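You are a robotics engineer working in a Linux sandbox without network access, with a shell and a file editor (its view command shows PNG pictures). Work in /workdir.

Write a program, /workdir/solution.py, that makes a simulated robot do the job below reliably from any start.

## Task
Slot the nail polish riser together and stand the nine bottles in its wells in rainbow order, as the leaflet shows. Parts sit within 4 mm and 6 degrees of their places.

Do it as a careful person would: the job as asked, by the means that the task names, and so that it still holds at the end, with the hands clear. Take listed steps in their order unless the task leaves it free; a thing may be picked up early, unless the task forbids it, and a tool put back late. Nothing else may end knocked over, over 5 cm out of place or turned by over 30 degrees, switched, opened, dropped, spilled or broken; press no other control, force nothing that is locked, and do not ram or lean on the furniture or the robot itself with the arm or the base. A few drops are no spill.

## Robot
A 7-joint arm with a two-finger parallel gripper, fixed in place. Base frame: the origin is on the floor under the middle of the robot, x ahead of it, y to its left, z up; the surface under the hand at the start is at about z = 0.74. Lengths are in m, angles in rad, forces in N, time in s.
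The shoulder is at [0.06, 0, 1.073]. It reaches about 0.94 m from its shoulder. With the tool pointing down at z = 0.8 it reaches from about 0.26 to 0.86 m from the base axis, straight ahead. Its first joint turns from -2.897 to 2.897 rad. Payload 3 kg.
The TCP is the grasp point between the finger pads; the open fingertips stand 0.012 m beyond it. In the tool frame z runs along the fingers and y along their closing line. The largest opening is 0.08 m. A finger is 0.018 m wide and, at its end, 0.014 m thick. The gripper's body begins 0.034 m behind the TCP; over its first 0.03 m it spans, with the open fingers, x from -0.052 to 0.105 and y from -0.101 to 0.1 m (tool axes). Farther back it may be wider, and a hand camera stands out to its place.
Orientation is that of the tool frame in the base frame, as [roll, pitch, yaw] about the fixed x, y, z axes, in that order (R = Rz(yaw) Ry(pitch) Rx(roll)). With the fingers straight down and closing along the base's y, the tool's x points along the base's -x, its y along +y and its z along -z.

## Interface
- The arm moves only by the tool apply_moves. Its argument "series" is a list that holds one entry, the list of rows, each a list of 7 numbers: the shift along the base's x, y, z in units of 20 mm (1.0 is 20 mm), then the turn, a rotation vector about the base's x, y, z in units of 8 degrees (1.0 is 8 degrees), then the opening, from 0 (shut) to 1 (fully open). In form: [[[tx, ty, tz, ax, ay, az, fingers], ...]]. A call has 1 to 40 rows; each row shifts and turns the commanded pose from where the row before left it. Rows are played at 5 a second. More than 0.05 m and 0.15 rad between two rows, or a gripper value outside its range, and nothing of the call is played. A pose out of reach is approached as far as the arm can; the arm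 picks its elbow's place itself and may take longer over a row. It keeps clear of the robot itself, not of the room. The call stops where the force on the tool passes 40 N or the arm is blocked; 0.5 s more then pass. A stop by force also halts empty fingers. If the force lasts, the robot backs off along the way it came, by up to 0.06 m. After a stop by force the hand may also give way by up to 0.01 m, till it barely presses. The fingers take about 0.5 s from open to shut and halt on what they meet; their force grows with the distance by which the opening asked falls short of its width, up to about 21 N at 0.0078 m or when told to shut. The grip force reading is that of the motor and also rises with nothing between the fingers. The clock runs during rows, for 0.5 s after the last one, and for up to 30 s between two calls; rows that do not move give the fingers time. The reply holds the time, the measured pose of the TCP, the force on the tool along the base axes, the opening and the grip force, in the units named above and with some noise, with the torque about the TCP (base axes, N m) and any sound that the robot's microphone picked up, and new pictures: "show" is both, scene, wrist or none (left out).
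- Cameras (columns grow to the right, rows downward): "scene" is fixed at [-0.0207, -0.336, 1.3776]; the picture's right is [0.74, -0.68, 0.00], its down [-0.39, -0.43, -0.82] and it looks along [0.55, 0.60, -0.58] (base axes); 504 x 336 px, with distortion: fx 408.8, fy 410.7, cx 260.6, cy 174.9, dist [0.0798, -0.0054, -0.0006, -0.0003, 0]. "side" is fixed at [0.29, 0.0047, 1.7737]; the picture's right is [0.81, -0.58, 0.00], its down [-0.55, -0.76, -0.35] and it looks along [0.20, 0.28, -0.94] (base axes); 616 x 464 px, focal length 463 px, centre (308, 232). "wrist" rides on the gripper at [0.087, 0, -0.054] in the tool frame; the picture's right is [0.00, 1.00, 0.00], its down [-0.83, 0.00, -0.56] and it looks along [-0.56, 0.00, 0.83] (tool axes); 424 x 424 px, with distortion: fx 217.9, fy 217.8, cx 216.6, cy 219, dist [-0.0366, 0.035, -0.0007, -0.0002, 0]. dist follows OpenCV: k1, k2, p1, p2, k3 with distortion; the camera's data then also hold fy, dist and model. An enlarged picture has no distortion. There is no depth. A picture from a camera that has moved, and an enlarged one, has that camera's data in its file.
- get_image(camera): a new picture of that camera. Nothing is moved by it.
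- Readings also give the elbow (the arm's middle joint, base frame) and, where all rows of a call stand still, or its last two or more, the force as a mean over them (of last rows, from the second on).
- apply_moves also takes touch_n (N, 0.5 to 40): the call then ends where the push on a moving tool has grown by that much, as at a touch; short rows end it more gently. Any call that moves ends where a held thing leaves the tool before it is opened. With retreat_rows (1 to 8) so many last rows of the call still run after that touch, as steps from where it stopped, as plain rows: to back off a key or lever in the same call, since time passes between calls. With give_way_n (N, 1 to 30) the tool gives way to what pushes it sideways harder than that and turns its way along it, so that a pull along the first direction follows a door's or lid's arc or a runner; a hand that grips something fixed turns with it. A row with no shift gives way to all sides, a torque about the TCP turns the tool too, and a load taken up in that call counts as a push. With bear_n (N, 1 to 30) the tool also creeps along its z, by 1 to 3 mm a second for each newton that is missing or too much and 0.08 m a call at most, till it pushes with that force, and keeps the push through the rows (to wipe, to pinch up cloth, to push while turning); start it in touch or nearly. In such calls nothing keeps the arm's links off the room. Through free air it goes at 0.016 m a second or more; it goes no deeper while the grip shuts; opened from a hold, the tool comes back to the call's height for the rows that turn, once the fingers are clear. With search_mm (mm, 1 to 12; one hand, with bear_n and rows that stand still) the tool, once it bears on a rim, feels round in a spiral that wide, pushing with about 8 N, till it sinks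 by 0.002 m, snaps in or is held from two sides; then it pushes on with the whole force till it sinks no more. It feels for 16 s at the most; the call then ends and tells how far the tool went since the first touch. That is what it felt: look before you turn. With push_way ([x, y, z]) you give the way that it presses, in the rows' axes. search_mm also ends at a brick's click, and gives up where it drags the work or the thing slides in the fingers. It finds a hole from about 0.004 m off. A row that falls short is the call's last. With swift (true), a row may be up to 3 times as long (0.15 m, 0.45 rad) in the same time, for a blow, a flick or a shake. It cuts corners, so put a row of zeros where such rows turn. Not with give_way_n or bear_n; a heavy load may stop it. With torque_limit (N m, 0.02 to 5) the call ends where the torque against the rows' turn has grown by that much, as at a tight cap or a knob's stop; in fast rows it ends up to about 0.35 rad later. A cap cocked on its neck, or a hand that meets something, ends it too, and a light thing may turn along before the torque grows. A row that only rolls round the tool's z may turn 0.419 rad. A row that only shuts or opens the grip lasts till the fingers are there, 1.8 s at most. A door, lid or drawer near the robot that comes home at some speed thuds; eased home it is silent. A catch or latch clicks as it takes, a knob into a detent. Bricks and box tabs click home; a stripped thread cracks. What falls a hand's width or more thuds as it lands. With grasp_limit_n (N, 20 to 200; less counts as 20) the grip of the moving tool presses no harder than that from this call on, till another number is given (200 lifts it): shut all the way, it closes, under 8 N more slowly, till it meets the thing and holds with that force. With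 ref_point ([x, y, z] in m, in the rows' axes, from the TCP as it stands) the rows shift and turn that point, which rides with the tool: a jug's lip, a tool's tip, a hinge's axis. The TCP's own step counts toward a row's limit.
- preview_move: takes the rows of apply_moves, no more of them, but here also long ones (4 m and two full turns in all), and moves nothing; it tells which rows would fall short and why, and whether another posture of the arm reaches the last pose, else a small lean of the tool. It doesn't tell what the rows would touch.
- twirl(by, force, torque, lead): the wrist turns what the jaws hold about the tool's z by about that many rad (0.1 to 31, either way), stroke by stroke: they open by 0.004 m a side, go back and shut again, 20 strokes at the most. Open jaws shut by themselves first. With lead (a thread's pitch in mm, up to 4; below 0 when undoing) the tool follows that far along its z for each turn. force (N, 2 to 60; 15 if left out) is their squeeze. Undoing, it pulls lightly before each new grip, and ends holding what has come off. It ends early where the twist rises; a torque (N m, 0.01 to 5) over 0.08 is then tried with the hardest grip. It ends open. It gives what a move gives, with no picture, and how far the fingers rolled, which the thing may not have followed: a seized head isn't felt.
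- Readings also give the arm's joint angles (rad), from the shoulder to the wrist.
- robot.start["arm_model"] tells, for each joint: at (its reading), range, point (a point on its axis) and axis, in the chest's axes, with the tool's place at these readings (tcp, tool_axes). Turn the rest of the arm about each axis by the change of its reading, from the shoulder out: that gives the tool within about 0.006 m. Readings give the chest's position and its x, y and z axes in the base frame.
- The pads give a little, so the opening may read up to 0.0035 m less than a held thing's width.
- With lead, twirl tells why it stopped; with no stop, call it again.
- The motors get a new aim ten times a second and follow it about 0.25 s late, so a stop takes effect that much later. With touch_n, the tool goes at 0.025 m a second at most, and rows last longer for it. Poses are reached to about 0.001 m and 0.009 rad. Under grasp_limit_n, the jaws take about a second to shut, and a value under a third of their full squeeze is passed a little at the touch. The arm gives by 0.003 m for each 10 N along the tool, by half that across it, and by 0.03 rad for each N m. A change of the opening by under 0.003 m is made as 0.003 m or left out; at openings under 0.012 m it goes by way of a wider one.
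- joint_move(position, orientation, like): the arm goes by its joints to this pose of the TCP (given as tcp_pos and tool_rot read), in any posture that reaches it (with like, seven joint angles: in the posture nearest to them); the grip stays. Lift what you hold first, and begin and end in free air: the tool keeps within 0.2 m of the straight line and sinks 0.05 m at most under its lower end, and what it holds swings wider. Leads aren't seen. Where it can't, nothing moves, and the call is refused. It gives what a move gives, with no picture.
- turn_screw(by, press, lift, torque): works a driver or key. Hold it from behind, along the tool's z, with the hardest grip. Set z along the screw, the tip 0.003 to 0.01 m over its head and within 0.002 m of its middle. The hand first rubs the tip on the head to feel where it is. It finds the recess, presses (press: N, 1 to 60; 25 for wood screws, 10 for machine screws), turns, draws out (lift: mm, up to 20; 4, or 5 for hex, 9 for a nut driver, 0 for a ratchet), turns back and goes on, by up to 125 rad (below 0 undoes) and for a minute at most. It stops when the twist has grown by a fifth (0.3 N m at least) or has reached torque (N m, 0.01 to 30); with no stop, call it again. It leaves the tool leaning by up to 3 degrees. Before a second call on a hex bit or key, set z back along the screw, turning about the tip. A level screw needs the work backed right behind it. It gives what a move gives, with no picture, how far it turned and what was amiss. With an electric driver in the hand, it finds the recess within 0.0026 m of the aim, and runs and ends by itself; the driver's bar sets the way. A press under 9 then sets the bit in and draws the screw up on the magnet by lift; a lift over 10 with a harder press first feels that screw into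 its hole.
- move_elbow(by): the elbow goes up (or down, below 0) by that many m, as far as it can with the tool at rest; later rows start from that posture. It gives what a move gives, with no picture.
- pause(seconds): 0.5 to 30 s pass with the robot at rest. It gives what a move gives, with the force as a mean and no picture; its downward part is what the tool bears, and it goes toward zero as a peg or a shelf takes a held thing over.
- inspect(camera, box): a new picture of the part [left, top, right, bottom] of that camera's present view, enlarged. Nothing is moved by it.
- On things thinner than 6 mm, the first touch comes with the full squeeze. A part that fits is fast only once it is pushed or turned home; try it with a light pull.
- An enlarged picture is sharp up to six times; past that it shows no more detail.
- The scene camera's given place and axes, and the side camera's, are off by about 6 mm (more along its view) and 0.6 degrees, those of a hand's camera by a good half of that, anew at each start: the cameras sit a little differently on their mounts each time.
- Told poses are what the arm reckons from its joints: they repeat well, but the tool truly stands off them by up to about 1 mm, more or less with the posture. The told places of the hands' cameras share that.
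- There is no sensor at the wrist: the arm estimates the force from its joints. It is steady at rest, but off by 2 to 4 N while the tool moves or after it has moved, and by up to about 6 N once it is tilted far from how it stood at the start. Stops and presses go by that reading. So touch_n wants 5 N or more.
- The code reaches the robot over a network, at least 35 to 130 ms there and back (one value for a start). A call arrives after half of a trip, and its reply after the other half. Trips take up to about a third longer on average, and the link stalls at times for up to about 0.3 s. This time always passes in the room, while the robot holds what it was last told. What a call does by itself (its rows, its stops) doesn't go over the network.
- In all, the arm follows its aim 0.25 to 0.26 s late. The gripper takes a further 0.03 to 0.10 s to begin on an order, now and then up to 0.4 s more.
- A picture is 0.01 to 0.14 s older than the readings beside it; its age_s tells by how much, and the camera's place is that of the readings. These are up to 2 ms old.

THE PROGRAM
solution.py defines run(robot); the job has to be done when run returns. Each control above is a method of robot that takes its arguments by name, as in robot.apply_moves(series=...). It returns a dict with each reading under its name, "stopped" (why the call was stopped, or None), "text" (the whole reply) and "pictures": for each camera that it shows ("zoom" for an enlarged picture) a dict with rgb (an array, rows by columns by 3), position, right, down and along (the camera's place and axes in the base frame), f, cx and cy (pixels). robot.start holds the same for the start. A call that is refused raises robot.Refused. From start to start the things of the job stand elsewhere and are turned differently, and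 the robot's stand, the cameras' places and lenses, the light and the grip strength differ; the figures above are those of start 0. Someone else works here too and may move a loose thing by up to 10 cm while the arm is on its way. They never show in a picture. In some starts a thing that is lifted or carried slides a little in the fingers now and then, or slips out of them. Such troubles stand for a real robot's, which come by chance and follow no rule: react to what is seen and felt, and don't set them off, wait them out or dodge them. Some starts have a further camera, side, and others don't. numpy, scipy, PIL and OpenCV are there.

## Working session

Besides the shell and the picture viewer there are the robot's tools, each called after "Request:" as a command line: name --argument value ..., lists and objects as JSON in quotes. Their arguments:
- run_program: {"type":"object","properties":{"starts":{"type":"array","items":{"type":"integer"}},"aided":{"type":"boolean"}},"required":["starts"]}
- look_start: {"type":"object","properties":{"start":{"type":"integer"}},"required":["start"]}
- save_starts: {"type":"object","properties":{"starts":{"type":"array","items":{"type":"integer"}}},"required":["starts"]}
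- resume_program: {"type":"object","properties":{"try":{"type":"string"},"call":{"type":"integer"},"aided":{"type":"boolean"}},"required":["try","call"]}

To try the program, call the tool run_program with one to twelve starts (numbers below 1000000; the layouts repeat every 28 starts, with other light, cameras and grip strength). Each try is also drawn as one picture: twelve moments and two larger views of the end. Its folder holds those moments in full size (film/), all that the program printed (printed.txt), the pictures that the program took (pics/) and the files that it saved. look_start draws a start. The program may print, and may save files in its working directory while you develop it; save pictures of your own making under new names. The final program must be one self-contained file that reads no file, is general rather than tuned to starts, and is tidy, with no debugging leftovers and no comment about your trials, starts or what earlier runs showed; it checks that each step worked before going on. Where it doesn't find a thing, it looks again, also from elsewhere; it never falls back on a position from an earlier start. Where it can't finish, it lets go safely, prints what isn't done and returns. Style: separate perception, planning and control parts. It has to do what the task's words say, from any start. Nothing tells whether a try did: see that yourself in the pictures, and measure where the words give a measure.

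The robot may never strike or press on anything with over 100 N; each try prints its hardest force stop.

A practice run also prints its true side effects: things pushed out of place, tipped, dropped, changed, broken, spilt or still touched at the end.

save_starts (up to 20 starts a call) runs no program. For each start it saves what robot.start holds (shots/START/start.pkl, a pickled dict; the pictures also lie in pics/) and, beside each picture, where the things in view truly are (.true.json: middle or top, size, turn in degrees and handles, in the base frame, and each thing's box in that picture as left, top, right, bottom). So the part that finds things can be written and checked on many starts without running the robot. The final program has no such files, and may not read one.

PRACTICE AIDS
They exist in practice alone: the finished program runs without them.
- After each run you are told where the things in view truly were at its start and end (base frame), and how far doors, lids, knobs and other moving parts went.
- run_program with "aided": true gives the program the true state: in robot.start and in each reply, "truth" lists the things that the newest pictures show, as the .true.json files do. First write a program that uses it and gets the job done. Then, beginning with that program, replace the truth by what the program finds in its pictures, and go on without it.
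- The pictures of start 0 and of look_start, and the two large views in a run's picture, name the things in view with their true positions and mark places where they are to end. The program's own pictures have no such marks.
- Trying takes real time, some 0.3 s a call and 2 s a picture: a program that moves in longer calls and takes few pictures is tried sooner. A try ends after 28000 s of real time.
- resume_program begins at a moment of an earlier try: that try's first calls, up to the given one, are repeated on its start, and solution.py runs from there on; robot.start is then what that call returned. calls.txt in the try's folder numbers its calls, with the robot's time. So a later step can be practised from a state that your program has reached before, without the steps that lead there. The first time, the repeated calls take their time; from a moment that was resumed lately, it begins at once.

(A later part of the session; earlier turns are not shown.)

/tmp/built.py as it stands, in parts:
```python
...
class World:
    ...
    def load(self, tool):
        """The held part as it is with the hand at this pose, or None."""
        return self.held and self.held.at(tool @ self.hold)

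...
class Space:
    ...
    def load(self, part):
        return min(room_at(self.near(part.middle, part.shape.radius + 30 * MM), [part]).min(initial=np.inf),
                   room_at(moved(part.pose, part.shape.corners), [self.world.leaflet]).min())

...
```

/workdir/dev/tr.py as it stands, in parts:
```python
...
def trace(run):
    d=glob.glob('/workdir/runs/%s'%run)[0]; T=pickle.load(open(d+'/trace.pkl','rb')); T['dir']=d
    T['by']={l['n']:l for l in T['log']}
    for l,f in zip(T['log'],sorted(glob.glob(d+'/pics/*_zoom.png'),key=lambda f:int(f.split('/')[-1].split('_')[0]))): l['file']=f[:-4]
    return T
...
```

```bash
cd /workdir; for d in runs/030_start*; do echo "== $d $(grep -c 'JOINT' $d/trace.txt) resets; presses $(grep -c PRESS $d/trace.txt)"; grep -h "JOINT\|SETBACK\|False" $d/trace.txt | cut -c1-170; done; python - <<'EOF'
import pickle,glob,numpy as np
for f in sorted(glob.glob('/workdir/runs/030_start*/trace.pkl')):
    Q=np.array([q for n,q in pickle.load(open(f,'rb'))['Q']]); print(f[-22:-10],'max|q3| %.2f'%np.abs(Q[:,2]).max(),'q1 %.2f..%.2f'%(Q[:,0].min(),Q[:,0].max()),'max|q5| %.2f'%np.abs(Q[:,4]).max(),'q7 %.2f..%.2f'%(Q[:,6].min(),Q[:,6].max()))
EOF
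```

```text
== runs/030_start135 2 resets; presses 19
  67   140 JOINT MOVE [ 0.58 -0.08  0.42  2.13  0.04  1.08  0.06] -> [ 0.82 -0.07  0.18  2.13  0.02  1.08  0.07] None [-0.2  0.1  0. ] held None
 206   406 JOINT MOVE [ 0.52 -0.07  0.54  2.12  0.04  1.08  0.06] -> [ 0.83 -0.06  0.24  2.12  0.01  1.08  0.08] None [ 0.3 -0.1 -0.7] held None
== runs/030_start136 1 resets; presses 20
 108   209 JOINT MOVE [-0.72 -0.25  0.95  2.2   0.22  1.1  -0.14] -> [ 0.23 -0.14  0.04  2.21  0.    1.07  0.03] None [-0.3 -0.3 -0.4] held None
== runs/030_start137 1 resets; presses 14
  86   205 SETBACK stopped in row 3: the held thing left the tool; the commanded pose is now the measured one
 149   321 SETBACK stopped in row 4: the held thing left the tool; the commanded pose is now the measured one
 218   516 JOINT MOVE [ 1.44 -0.22 -0.92  2.2  -0.2   1.09  0.2 ] -> [ 0.48 -0.13  0.    2.2  -0.    1.08  0.06] None [ 0.1  0.2 -0.6] held None
== runs/030_start138 2 resets; presses 14
  38   100 JOINT MOVE [-0.1  -0.16  0.62  2.19  0.1   1.07 -0.02] -> [ 0.52 -0.13  0.02  2.19  0.    1.07  0.05] None [ 0.1 -0.  -0.4] held None
 116   251 JOINT MOVE [-0.22 -0.17  0.68  2.2   0.13  1.08 -0.04] -> [ 0.51 -0.13 -0.01  2.2   0.    1.07  0.05] None [-0.1  0.5 -0.3] held None
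== runs/030_start139 4 resets; presses 16
   8    18 JOINT MOVE [ 0.95  0.02  0.6   2.03 -0.01  1.1   0.12] -> [ 0.95  0.02  0.6   2.03 -0.01  1.1   0.12] None [ 0.2 -0.5  0.3] held None
  12    29 JOINT MOVE [ 0.8  -0.03  0.5   2.08  0.02  1.09  0.09] -> [ 1.25 -0.03  0.05  2.08  0.    1.09  0.1 ] None [ 0.3 -0.1  0. ] held None
  70   168 SETBACK stopped in row 10: the force on the tool changed by as much as was asked; the commanded pose now lies on the row's line, as far along as the tool got
  73   175   measure shelf 1 False m 0.71 n 160 [-0.  0. -0. -0. -0.  0.] 
  73   175 SETBACK shelf 1 is no longer where it was
  97   232 JOINT MOVE [ 0.31 -0.09  0.71  2.13  0.07  1.08  0.04] -> [ 0.91 -0.07  0.12  2.13  0.02  1.08  0.08] None [-0.2 -0.4  0.3] held None
 119   279 JOINT MOVE [ 0.57 -0.07  0.53  2.12  0.04  1.08  0.07] -> [ 1.04 -0.06  0.07  2.12  0.    1.08  0.09] None [-0.  -0.3  0.6] held None
 256   513 SETBACK stopped in row 3: the held thing left the tool; the commanded pose is now the measured one
== runs/030_start143 2 resets; presses 18
   8    18 JOINT MOVE [ 0.15 -0.12  0.63  2.16  0.08  1.08  0.02] -> [ 0.76 -0.1   0.04  2.16  0.    1.08  0.08] None [ 0.1 -0.1 -0.4] held None
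 136   271 JOINT MOVE [-0.15 -0.16  0.6   2.2   0.1   1.08 -0.03] -> [ 0.43 -0.13  0.04  2.2   0.    1.07  0.04] None [0.2 0.1 0. ] held None
 206   388 SETBACK stopped in row 3: the held thing left the tool; the commanded pose is now the measured one
== runs/030_start146 0 resets; presses 15
== runs/030_start148 1 resets; presses 16
 202   445 JOINT MOVE [ 0.9  -0.15 -0.48  2.2  -0.09  1.08  0.1 ] -> [ 0.4  -0.13  0.    2.2  -0.    1.07  0.04] None [ 0.1  0.1 -0.1] held None
== runs/030_start150 3 resets; presses 14
   2     7 JOINT MOVE [ 0.45 -0.2  -0.81  2.2  -0.16  1.09  0.08] -> [-0.4  -0.13 -0.01  2.2  -0.    1.07 -0.04] None [ 0.2 -0.1  0.1] held None
  10    21 JOINT MOVE [ 0.2  -0.12  0.53  2.17  0.07  1.08  0.02] -> [ 0.68 -0.11  0.06  2.17  0.01  1.08  0.07] None [ 0.  -0.2  0.1] held None
  24    61 JOINT MOVE [ 0.09 -0.15 -0.45  2.2  -0.08  1.08  0.02] -> [-0.39 -0.14  0.    2.2  -0.    1.08 -0.04] None [-0.2 -0.3  0.3] held None
== runs/030_start153 1 resets; presses 19
  18    52 JOINT MOVE [ 0.84 -0.05  0.3   2.11  0.02  1.08  0.09] -> [ 1.1  -0.05  0.05  2.11 -0.    1.08  0.1 ] None [0.2 0.1 0.4] held None
  66   163   measure shelf 2 False m 0.05 n 134 [0. 0. 0. 0. 0. 0.] 
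  66   163 SETBACK shelf 2 is no longer where it was
== runs/030_start157 4 resets; presses 14
   2     6 JOINT MOVE [ 0.22 -0.17 -0.79  2.18 -0.14  1.09  0.04] -> [-0.6  -0.12 -0.01  2.18 -0.    1.08 -0.06] None [-0.2 -0.4  0. ] held None
  40   105 JOINT MOVE [-1.18 -0.16  0.63  2.19  0.1   1.08 -0.13] -> [-0.5  -0.13 -0.03  2.19 -0.    1.07 -0.05] None [0.5 0.1 0.1] held None
 122   249 SETBACK stopped in row 3: the held thing left the tool; the commanded pose is now the measured one
 127   261 JOINT MOVE [-0.66 -0.05 -0.54  2.09 -0.03  1.09 -0.08] -> [-0.97 -0.04 -0.22  2.09 -0.01  1.09 -0.09] None [ 0.1  0.  -0.3] held None
 261   497   measure pink False m 0.91 n 115 [ 0.  0. -0. -0.  0. -0.] 
 261   497 SETBACK pink is no longer where it was
 288   556 JOINT MOVE [-1.34 -0.14  0.64  2.17  0.09  1.08 -0.13] -> [-0.75 -0.11  0.06  2.18  0.01  1.07 -0.08] None [ 0.5  0.2 -0.3] held None
== runs/030_start162 3 resets; presses 15
 246   510 JOINT MOVE [-0.08 -0.15  0.34  2.21  0.06  1.07 -0.02] -> [ 0.22 -0.14  0.06  2.21  0.01  1.08  0.02] None [0.1 0.2 0.3] held None
 264   552 JOINT MOVE [ 0.26 -0.17 -0.75  2.19 -0.13  1.09  0.04] -> [-0.47 -0.13 -0.05  2.19 -0.    1.08 -0.05] None [ 0.   0.2 -0.4] held None
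 283   595 JOINT MOVE [-0.21 -0.16  0.68  2.19  0.12  1.08 -0.04] -> [ 0.47 -0.13  0.03  2.19  0.    1.08  0.05] None [-0.5 -0.1 -0.8] held None
030_start135 max|q3| 0.54 q1 0.40..1.36 max|q5| 1.66 q7 -2.70..1.65
030_start136 max|q3| 0.95 q1 -0.72..0.64 max|q5| 0.90 q7 -2.98..1.44
030_start137 max|q3| 0.95 q1 -0.44..1.44 max|q5| 1.28 q7 -3.55..1.60
030_start138 max|q3| 0.74 q1 -0.40..0.64 max|q5| 0.55 q7 -2.78..1.64
030_start139 max|q3| 0.71 q1 0.31..1.45 max|q5| 0.46 q7 -2.83..1.55
030_start143 max|q3| 0.65 q1 -0.32..0.76 max|q5| 0.53 q7 -2.87..1.46
030_start146 max|q3| 0.67 q1 -0.25..0.77 max|q5| 0.78 q7 -3.29..1.81
030_start148 max|q3| 0.67 q1 -0.25..0.94 max|q5| 2.29 q7 -2.85..1.41
030_start150 max|q3| 0.81 q1 -0.44..0.91 max|q5| 0.69 q7 -2.85..1.47
030_start153 max|q3| 0.53 q1 0.36..1.54 max|q5| 0.51 q7 -2.68..1.87
030_start157 max|q3| 0.79 q1 -1.51..0.21 max|q5| 2.19 q7 -3.13..1.36
030_start162 max|q3| 0.77 q1 -0.47..0.77 max|q5| 2.11 q7 -3.50..1.71
```

```bash
cd /workdir; ls; cat dev/build.sh; wc -l src/*.py solution.py; ls runs | tail -15
```

```text
dev
pics
runs
shots
solution.py
src
start0
#!/bin/bash
cd /workdir
if [ "$1" = final ]; then cat src/*.py > solution.py; else cat src/*.py dev/trace.py > solution.py; fi
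python -c "import ast;ast.parse(open('solution.py').read())" && python -m pyflakes solution.py 2>/dev/null | head
   394 src/10_geometry.py
   120 src/20_views.py
   198 src/25_fit.py
   237 src/30_find.py
   257 src/35_world.py
    55 src/40_reach.py
   392 src/45_plan.py
    82 src/60_control.py
   387 src/70_job.py
  2213 solution.py
  4335 total
027_start129
028_start129
029_start129
030_start135
030_start136
030_start137
030_start138
030_start139
030_start143
030_start146
030_start148
030_start150
030_start153
030_start157
030_start162
```

```bash
cd /workdir; cat src/10_geometry.py src/20_views.py
```

```text
"""Slots the nail polish riser together and stands the bottles in it in rainbow order.

The file has five parts: geometry (poses and shapes), perception (pictures to poses),
planning (reach, clearance, grips, free places), control (the arm) and the job itself.
Lengths are in metres, angles in radians, and poses are 4 x 4 matrices in the base frame.
"""
import itertools
from contextlib import suppress
from dataclasses import dataclass, field
from functools import lru_cache

import cv2
import numpy as np
from scipy.ndimage import gaussian_filter1d
from scipy.optimize import least_squares, linear_sum_assignment
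from scipy.spatial.transform import Rotation

# ======================================================================================
# Geometry
# ======================================================================================

MM = 0.001
DEG = np.pi / 180
UP = np.array([0.0, 0.0, 1.0])

OPEN = 80 * MM                      # the fingers' largest opening
TABLE_Z = 0.74
FELT_Z = TABLE_Z + 8 * MM
FELT_HALF = np.array([450, 175]) * MM
TABLE_X, TABLE_Y = (-0.7, 0.5), (-0.4, 0.19)    # the open table top, from the felt's middle
BOARD = 16 * MM                     # thickness of the base and of a shelf
SLOT_X = 105 * MM                   # slots and mortises lie this far from the middle
SLOT_DEPTH = 10 * MM
WELL_DEPTH = 10 * MM
WELL_X = np.array([-60, 0, 60]) * MM
STEP_Y = np.array([-50, 0, 50]) * MM
TREAD_Z = np.array([24, 54, 84]) * MM
TAB_HEIGHT = 16 * MM
BOTTLE_HEIGHT = 78 * MM
BOTTLE_RADIUS = 15 * MM
HOLDER_FLOOR = 5 * MM

# The leaflet's rows from the top step down, each from left to right as seen from the front.
RAINBOW = (("red", "orange", "yellow"), ("green", "teal", "blue"), ("purple", "pink", "black"))
COLOURS = sum(RAINBOW, ())


def pose_of(position=(0, 0, 0), turn=(0, 0, 0)):
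    """The pose with this position and this rotation vector."""
    pose = np.eye(4)
    pose[:3, :3] = Rotation.from_rotvec(turn).as_matrix()
    pose[:3, 3] = position
    return pose


def frame_of(position, x, y, z):
    """The pose with this position and, as nearly as can be, these axes."""
    u, _, vt = np.linalg.svd(np.column_stack([x, y, z]))
    pose = pose_of(position)
    pose[:3, :3] = u @ vt
    return pose


def flat_pose(x, y, z, yaw):
    return pose_of((x, y, z), (0, 0, yaw))


def inverse(pose):
    return np.linalg.inv(pose)


def moved(pose, points):
    return np.asarray(points) @ pose[:3, :3].T + pose[:3, 3]


def shifted(pose, shift):
    return pose_of(shift) @ pose


def turn_of(rotation):
    return Rotation.from_matrix(rotation[:3, :3]).as_rotvec()


def yaw_of(vector):
    return np.arctan2(vector[1], vector[0])


def tilt_of(pose):
    return np.arccos(np.clip(pose[2, 2], -1, 1))


def wrapped(angle, middle=0.0):
    return (angle - middle + np.pi) % (2 * np.pi) - np.pi + middle


def unit(vectors):
    vectors = np.asarray(vectors, float)
    return vectors / np.maximum(np.linalg.norm(vectors, axis=-1, keepdims=True), 1e-12)


def distance(a, b):
    """How far apart the origins of two poses are."""
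    return np.linalg.norm(a[:3, 3] - b[:3, 3])


def axis_pose(foot, axis):
    """A pose at `foot` whose z runs along `axis`."""
    hinge = np.cross(UP, axis)
    return pose_of(foot, unit(hinge) * np.arctan2(np.linalg.norm(hinge), axis[2]))


def stood_along(pose, axis):
    """The pose, turned about its origin by the least angle that lays its z along `axis`."""
    return pose @ axis_pose((0, 0, 0), axis @ pose[:3, :3])


def tool_pose(position, heading, pitch=0.0, roll=0.0):
    """A pose of the hand, fingers down. Its camera looks toward `heading`; `pitch` leans it that way."""
    pose = pose_of(position)
    pose[:3, :3] = Rotation.from_euler("xyz", [roll, pitch, heading]).as_matrix() @ np.diag([-1.0, 1.0, -1.0])
    return pose


def tool_angles(pose):
    """Heading, pitch and roll of a pose of the hand; the heading is unwrapped to suit the wrist's range."""
    roll, pitch, heading = Rotation.from_matrix(pose[:3, :3] @ np.diag([-1.0, 1.0, -1.0])).as_euler("xyz")
    return np.array([wrapped(heading, yaw_of(pose[:3, 3]) + 45 * DEG), pitch, roll])


class Solid:
    """A convex body given by its faces, with its corners and with points spread over its skin."""

    def __init__(self, normals, corners, skin):
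        self.normals, self.corners, self.skin = normals, corners, skin
        self.offsets = (corners @ normals.T).max(0)

    def at(self, pose):
        return Solid(self.normals @ pose[:3, :3].T, moved(pose, self.corners), moved(pose, self.skin))

    def gap(self, points):
        """Each point's distance from the body (a little less near corners), negative inside it."""
        return (points @ self.normals.T - self.offsets).max(-1)

    def blocks(self, eye, points, margin):
        """Which lines of sight from `eye` to `points` cross the body grown by `margin`."""
        room = self.offsets + margin - self.normals @ eye
        rate = (points - eye) @ self.normals.T
        reach = room / np.where(np.abs(rate) < 1e-12, 1e-12, rate)
        enter = np.where(rate < -1e-12, reach, 0.0).max(1)
        leave = np.where(rate >= -1e-12, reach, 1.0).min(1)
        return np.maximum(enter, 0.0) < np.minimum(leave, 1.0)


def box(xs, ys, zs, spacing=6):
    """A box between these bounds (mm)."""
    ticks = [np.linspace(a, b, int(np.ceil(abs(b - a) / spacing)) + 1) for a, b in (xs, ys, zs)]
    grid = np.stack(np.meshgrid(*ticks, indexing="ij"), -1)
    on_skin = np.ones(grid.shape[:3], bool)
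    on_skin[1:-1, 1:-1, 1:-1] = False
    corners = np.array(list(itertools.product(xs, ys, zs))) * MM
    return Solid(np.vstack([np.eye(3), -np.eye(3)]), corners, grid[on_skin] * MM)


def spokes(count):
    angles = np.arange(count) * 2 * np.pi / count
    return np.column_stack([np.cos(angles), np.sin(angles), np.zeros(count)])


def cylinder(radius, bottom, top):
    """An upright cylinder (mm)."""
    heights = np.linspace(bottom, top, int((top - bottom) / 6) + 2)
    rings = [(spokes(16) * radius + UP * z) * MM for z in heights]
    skin = np.vstack(rings + [[UP * bottom * MM, UP * top * MM]])
    return Solid(np.vstack([spokes(16), UP, -UP]), np.vstack([rings[0], rings[-1]]), skin)


# An edge sample is a row of: point, tangent, the normals of the two faces that meet there, and two flags.
POINT, TANGENT, FACE, FLANK, CREASE, BRIGHT = slice(0, 3), slice(3, 6), slice(6, 9), slice(9, 12), 12, 13


def edge_samples(points, tangents, face, flank, crease=True, bright=False):
    """`crease`: the edge shows also where both faces are seen. `bright`: the face is lighter than the flank."""
    rows = np.zeros((len(points), 14))
    rows[:, POINT] = np.asarray(points) * MM
    rows[:, TANGENT], rows[:, FACE], rows[:, FLANK] = unit(tangents), unit(face), unit(flank)
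    rows[:, CREASE], rows[:, BRIGHT] = crease, bright
    return rows


def line_edge(a, b, face, flank, spacing, **flags):
    a, b = np.array(a, float), np.array(b, float)
    length = np.linalg.norm(b - a)
    inset = min(2.0, 0.25 * length) / length
    steps = np.linspace(inset, 1 - inset, max(3, int(length / spacing)))
    return edge_samples(a + np.outer(steps, b - a), b - a, face, flank, **flags)


def rectangle_edges(x, half_x, half_y, z, spacing, hole=False):
    """The rim of a level rectangle (mm), or of a rectangular hole, which is dark inside."""
    corners = [(x + i * half_x, j * half_y, z) for i, j in ((-1, -1), (1, -1), (1, 1), (-1, 1))]
    rows = []
    for a, b in zip(corners, corners[1:] + corners[:1]):
        outward = np.cross(np.subtract(b, a), UP)
        rows.append(line_edge(a, b, UP, -outward if hole else outward, spacing, bright=hole))
    return np.vstack(rows)


def ring_edges(x, radius, z, face, flank, count, **flags):
    """A level circle (mm); `face` and `flank` are normals given as (outward, upward)."""
    out = spokes(count)
    return edge_samples(out * radius + (x, 0, z), np.cross(UP, out),
                        out * face[0] + UP * face[1], out * flank[0] + UP * flank[1], **flags)


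def panel_edges():
    """The stepped outline on both faces and across them, with the chamfered top of each tab."""
    outline, rows = [(75, 0), (-75, 0)], []
    for y, z in zip(STEP_Y / MM, TREAD_Z / MM):
        outline += [(y - 25, z), (y - 8, z), (y - 8, z + 14), (y + 8, z + 14), (y + 8, z), (y + 25, z)]
        corners = np.array([(-1, -1), (1, -1), (1, 1), (-1, 1), (-1, -1)])
        shoulder, top = ([(*(corner * half + (0, y)), z + height) for corner in corners]
                         for half, height in (((4, 8), 14), ((3, 6), 16)))
        for i, across in enumerate((True, False, True, False)):
            side = unit(np.cross(np.subtract(top[i + 1], top[i]), UP))
            chamfer = np.cross(np.subtract(top[i + 1], top[i]), np.subtract(top[i], shoulder[i]))
            rows += [line_edge(*ring[i:i + 2], face, flank, 1.5 if across else 5, crease=across)
                     for ring, face, flank in ((top, UP, chamfer), (shoulder, chamfer, side))]
    outline = np.array([(0, y, z) for y, z in outline], float)
    across = np.array([4.0, 0, 0])
    normals = unit(np.cross(across, np.roll(outline, -1, 0) - outline))
    shoulders = np.arange(4, len(outline), 6)
    for i, (a, b) in enumerate(zip(outline, np.roll(outline, -1, 0))):
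        if i not in shoulders:
            rows += [line_edge(a + s * across, b + s * across, normals[i], s * across, 5) for s in (-1, 1)]
            if i - 1 not in shoulders:
                rows.append(line_edge(a - across, a + across, normals[i], normals[i - 1], 1.5))
    return np.vstack(rows)


def bottle_edges():
    profile = np.array([(0, 0), (14, 0), (15, 0.8), (14.9, 35.4), (13.8, 38.3), (10.5, 41.5), (7, 43),
                        (7, 43.9), (9.2, 43.9), (8.5, 77.3), (0, 77.6)])
    steps = np.diff(profile, axis=0)
    normals = np.column_stack([steps[:, 1], -steps[:, 0]])
    rows = [ring_edges(0, *profile[i], normals[i], normals[i - 1], 40, crease=False) for i in (1, 2, 3, 4, 5, 9)]
    rows.append(ring_edges(0, *profile[8], normals[8], normals[7], 28))
    rows.append(ring_edges(0, 6.7, 77.9, (0, 1), (-0.1, 1), 28, bright=True))
    facets = spokes(96)
    for i in (2, 8):
        for before, out, after in zip(facets[0::2], facets[1::2], np.roll(facets, -2, 0)[0::2]):
            a, b = (out * r + UP * z for r, z in profile[i:i + 2])
            sides = [side * normals[i, 0] + UP * normals[i, 1] for side in (before, after)]
            rows.append(line_edge(a, b, *sides, 3, crease=False))
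    return np.vstack(rows)


def moved_edges(pose, edges):
    rows = np.vstack(edges)
    rows[:, POINT] = moved(pose, rows[:, POINT])
    for direction in (TANGENT, FACE, FLANK):
        rows[:, direction] = rows[:, direction] @ pose[:3, :3].T
    return rows


class Shape:
    """A kind of thing: solids for clearance and sight lines, edges for fitting, and the `match` a true fit has.

    The edges of its `underside` lie in shadow and count only when it has turned over.
    """

    def __init__(self, solids, edges=(), match=0.7, underside=()):
        self.solids, self.match = solids, match
        self.edges, self.all_edges = (np.vstack([np.zeros((0, 14)), *rows]) for rows in (edges, (*edges, *underside)))
        self.corners = np.vstack([solid.corners for solid in solids])
        self.skin = np.vstack([solid.skin for solid in solids])
        self.middle = (self.corners.min(0) + self.corners.max(0)) / 2
        self.radius = np.linalg.norm(self.corners - self.middle, axis=1).max()


# Every part's origin is the middle of its underside. A panel's steps rise toward its +y.
BASE = Shape([box((-125, 125), (-87, 87), (0, 16))],
             [rectangle_edges(0, 125, 87, 16, 7)]
             + [rectangle_edges(x, 4.5, 75.6, 16, 6, hole=True) for x in (-105, 105)])
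SHELF_FACE = [rectangle_edges(0, 120, 23, 16, 6)] + [rectangle_edges(x, 4.75, 8.75, 16, 3, hole=True) for x in (-105, 105)]
SHELF = Shape([box((-120, 120), (-23, 23), (0, 16))],
              SHELF_FACE + [ring_edges(x, 16.05, 16, (0, 1), (-1, 0), 28, bright=True) for x in WELL_X / MM],
              underside=[moved_edges(pose_of(UP * BOARD, (np.pi, 0, 0)), SHELF_FACE)]
              + [line_edge((x, y, 0), (x, y, 16), (x, 0, 0), (0, y, 0), 4) for x in (-120, 120) for y in (-23, 23)])
PANEL = Shape([box((-4, 4), (y - 25, y + 25), (0, z)) for y, z in zip(STEP_Y / MM, TREAD_Z / MM)]
              + [box((-4, 4), (y - 8, y + 8), (z, z + 15)) for y, z in zip(STEP_Y / MM, TREAD_Z / MM)],
              [panel_edges()], 0.55)
BOTTLE = Shape([cylinder(15, 1, 36), cylinder(11, 0, 41), cylinder(8.4, 41, 77.5)], [bottle_edges()], 0.5)
CAP, CAP_DOT = cylinder(9, 45, 78), cylinder(6.5, 77, 78)
BODY_POINTS = np.vstack([spokes(6) * 10 + UP * z for z in (9, 20, 31)]) * MM
CAP_POINTS = np.vstack([spokes(4) * 4 + UP * z for z in (51, 60, 69)]) * MM
HOLDER = Shape([box((-40, 40), (-50, 50), (0, 16))], [rectangle_edges(0, 40, 50, 16, 5)])
FELT = Shape([box((-450, 450), (-175, 175), (0, 8), 100)], [rectangle_edges(0, 450, 175, 8, 15)])


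@lru_cache(maxsize=None)
def hand_solids(opening_mm):
    """The fingers at this opening, then the hand's body, its camera and the wrist, in the tool frame."""
    inner = opening_mm / 2
    fingers = [box(xs, sorted((side * inner, side * (inner + thickness))), zs, 50)
               for side in (-1, 1)
               for xs, thickness, zs in (((-9, 9), 14.5, (-8, 12)), ((-10, 10), 21, (-19, -8)),
                                         ((-11, 11), 28, (-36, -19)))]
    return fingers + [box((-22, 22), (-101, 101), (-55, -34), 50), box((-33, 33), (-104, 104), (-135, -55), 50),
                      box((-53, -22), (-30, 30), (-135, -44), 50), box((66, 106), (-20, 20), (-80, -34), 50),
                      box((22, 90), (-12, 12), (-135, -55), 50), box((-62, 62), (-62, 62), (-290, -135), 50)]


@dataclass(eq=False)
class Thing:
    """A part or an obstacle, and where it is believed to be; while it is `lost`, where it last was."""
    name: str
    shape: Shape
    pose: np.ndarray
    lost: bool = False

    @property
    def middle(self):
        return moved(self.pose, self.shape.middle)

    def at(self, pose):
        return Thing(self.name, self.shape, pose)


def open_edges(thing, others):
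    """The thing's edges, but for the rims of holes that other things fill."""
    edges = thing.shape.edges if tilt_of(thing.pose) < 50 * DEG else thing.shape.all_edges
    near = [other for other in others if other is not thing and
            np.linalg.norm(other.middle - thing.middle) < other.shape.radius + thing.shape.radius]
    keep = edges[:, BRIGHT] == 0
    keep[~keep] = room_at(moved(thing.pose, edges[~keep, POINT]), near) > 3 * MM
    return edges[keep]


def joined(name, things):
    """The things as one rigid thing, in the frame of the first."""
    solids, edges = [], []
    for thing in things:
        pose = inverse(things[0].pose) @ thing.pose
        solids += [solid.at(pose) for solid in thing.shape.solids]
        edges.append(moved_edges(pose, [open_edges(thing, things)]))
    return Thing(name, Shape(solids, edges, 0.58), things[0].pose)


def resting(shape, *turns):
    """The pose of a shape on the level z = 0, its middle over the origin, after these turns (degrees about x, y, x)."""
    pose = pose_of(turn=Rotation.from_euler("xyx"[:len(turns)], turns, degrees=True).as_rotvec())
    return shifted(pose, -np.append(moved(pose, shape.middle)[:2], moved(pose, shape.corners)[:, 2].min()))


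def twins(shape):
    """The turns about its own z that leave a shape as it was (a selection, for a bottle)."""
    count = {BOTTLE: 24, PANEL: 1}.get(shape, 2)
    return [flat_pose(0, 0, 0, 2 * np.pi * i / count) for i in range(count)]


def aligned(shape, pose, like):
    """Of the poses that put a shape in the same place as `pose` does, the one nearest to `like`."""
    if shape is BOTTLE:
        return frame_of(pose[:3, 3], *stood_along(like, pose[:3, 2])[:3, :3].T)
    return max((pose @ twin for twin in twins(shape)), key=lambda twin: twin[:3, 0] @ like[:3, 0])


def mismatch(shape, a, b):
    """How far the shape's middle lies apart at two poses, and by what angle it is turned."""
    a = aligned(shape, a, b)
    return np.linalg.norm(moved(a, shape.middle) - moved(b, shape.middle)), np.linalg.norm(turn_of(inverse(a) @ b))


def lowest_of(thing):
    return moved(thing.pose, thing.shape.corners)[:, 2].min()


def gap_between(a, b):
    """How far two things are apart, below zero where they overlap; roughly, when they are far apart."""
    gap = np.linalg.norm(a.middle - b.middle) - a.shape.radius - b.shape.radius
    if gap > 30 * MM:
        return gap
    return min(solid.gap(moved(inverse(one.pose) @ other.pose, other.shape.skin)).min()
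               for one, other in ((a, b), (b, a)) for solid in one.shape.solids)


def room_at(points, things):
    """Each point's distance from the nearest of these things."""
    room = np.full(np.shape(points)[:-1], np.inf)
    for thing in things:
        local = moved(inverse(thing.pose), points)
        for solid in thing.shape.solids:
            room = np.minimum(room, solid.gap(local))
    return room


# ======================================================================================
# Perception
# ======================================================================================

def ramp(values, low, high):
    """0 at `low`, 1 at `high`, linear between and level beyond."""
    return np.clip((values - low) / (high - low), 0, 1).astype(np.float32)


def sample(image, pixels, outside=0.0):
    """The image's values at these (column, row) positions, interpolated."""
    flat = np.asarray(pixels, np.float32).reshape(-1, 2)
    padded = np.zeros((-(-len(flat) // 1024) * 1024 + 1024, 2), np.float32)
    padded[:len(flat)] = flat
    values = cv2.remap(image, padded.reshape(-1, 1024, 2), None, cv2.INTER_LINEAR,
                       borderMode=cv2.BORDER_CONSTANT, borderValue=(outside,) * 4)
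    return values.reshape(len(padded), -1)[:len(flat)].reshape(pixels.shape[:-1] + image.shape[2:])


def camera_pose(picture):
    return frame_of(picture["position"], picture["right"], picture["down"], picture["along"])


@dataclass
class Camera:
    """What has been learnt of a camera: its true place against its told one, and how the grey felt looks to it."""
    mount: np.ndarray = field(default_factory=pose_of)
    grey: np.ndarray = field(default_factory=lambda: np.full(3, 110, np.float32))


class View:
    """A picture with its camera, and with the hand and its load where the camera rides on the hand."""

    def __init__(self, picture, camera=None, tool=None, opening=OPEN, load=None):
        rgb = np.asarray(picture["rgb"])
        self.f, self.centre = picture["f"], np.array([picture["cx"], picture["cy"]])
        self.size = np.array(rgb.shape[1::-1])
        if picture.get("dist") is not None:
            lens = np.array([[self.f, 0, self.centre[0]], [0, picture.get("fy", self.f), self.centre[1]], [0, 0, 1]])
            pinhole = np.array([[self.f, 0, self.centre[0]], [0, self.f, self.centre[1]], [0, 0, 1]])
            rgb = cv2.undistort(rgb, lens, np.asarray(picture["dist"], float), None, pinhole)
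        self.rgb = rgb
        self.image = cv2.GaussianBlur(rgb.astype(np.float32), (0, 0), 0.6)
        self.told = camera_pose(picture)
        self.camera, self.tool = camera or Camera(), tool
        self.free = np.ones(rgb.shape[:2], np.float32)
        self.clear = self.free
        if tool is not None:
            hand = hand_solids(round(opening / MM))
            self.free = 1 - self.cover([moved(tool, solid.corners) for solid in hand[:7]], 2 * MM)
            carried = [] if load is None else [moved(load.pose, solid.corners) for solid in load.shape.solids]
            self.clear = self.free * (1 - self.cover(carried, 2 * MM))
        self.cache = {}

    @property
    def pose(self):
        return self.told @ self.camera.mount

    @property
    def eye(self):
        return self.pose[:3, 3]

    def project(self, points):
        """Pixel positions of points; those behind the camera come out far off the picture."""
        local = moved(inverse(self.pose), points)
        pixels = self.f * local[..., :2] / np.maximum(local[..., 2:], 1e-3) + self.centre
        return np.where(local[..., 2:] > 1e-3, np.clip(pixels, -2e4, 2e4), -2e4)

    def cover(self, hulls, margin):
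        """A mask of the pixels that convex bodies with these corners take up."""
        mask = np.zeros(self.rgb.shape[:2], np.uint8)
        for corners in hulls:
            grown = corners + margin * unit(corners - corners.mean(0))
            if (moved(inverse(self.pose), grown)[:, 2] > 2e-3).all():
                cv2.fillConvexPoly(mask, cv2.convexHull(np.round(self.project(grown)).astype(np.int32)), 1)
        return mask.astype(np.float32)


class Grid:
    """A level raster over part of the table, for pictures redrawn as seen from straight above."""

    def __init__(self, frame, xs, ys, cell):
        self.frame, self.cell = frame, cell
        self.xs, self.ys = np.arange(*xs, cell), np.arange(*ys, cell)

    def points(self, z):
        xs, ys = np.meshgrid(self.xs, self.ys)
        points = moved(self.frame, np.stack([xs, ys, np.zeros_like(xs)], -1))
        points[..., 2] = z
        return points

    def redraw(self, view, image, z):
        """The image on the level z, and a mask of the cells that it shows with the raster's area behind them."""
        pixels = view.project(self.points(z))
        eye, stretch = moved(inverse(self.frame), view.eye), (view.eye[2] - TABLE_Z) / max(view.eye[2] - z, MM)
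        within = [np.abs(e + (ticks - e) * stretch - ticks.mean()) <= np.ptp(ticks) / 2
                  for e, ticks in zip(eye, (self.xs, self.ys))]
        shown = (sample(view.clear, pixels) > 0.99) & np.outer(within[1], within[0])
        return sample(image, pixels), shown.astype(np.float32)

    def blend(self, views, image_of, z):
        """The mean of the views' images on the level z, and a mask of the cells that any of them shows."""
        images, masks = zip(*(self.redraw(view, image_of(view), z) for view in views))
        count = sum(masks)
        return sum(image * mask for image, mask in zip(images, masks)) / np.maximum(count, 1), np.minimum(count, 1)

    def pose(self, row, column, z, yaw):
        pose = self.frame @ flat_pose(self.xs[column], self.ys[row], 0, yaw)
        pose[2, 3] = z
        return pose

    def gather(self, image, offsets, yaw):
        """For each cell, the image at these offsets from it, turned by `yaw`: one layer for each offset."""
        steps = np.round(moved(flat_pose(0, 0, 0, yaw), offsets)[:, :2] / self.cell).astype(int)
        pad = np.abs(steps).max()
        padded = np.pad(image, pad)
        height, width = image.shape
        return [padded[pad + dy:pad + dy + height, pad + dx:pad + dx + width] for dx, dy in steps]
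```

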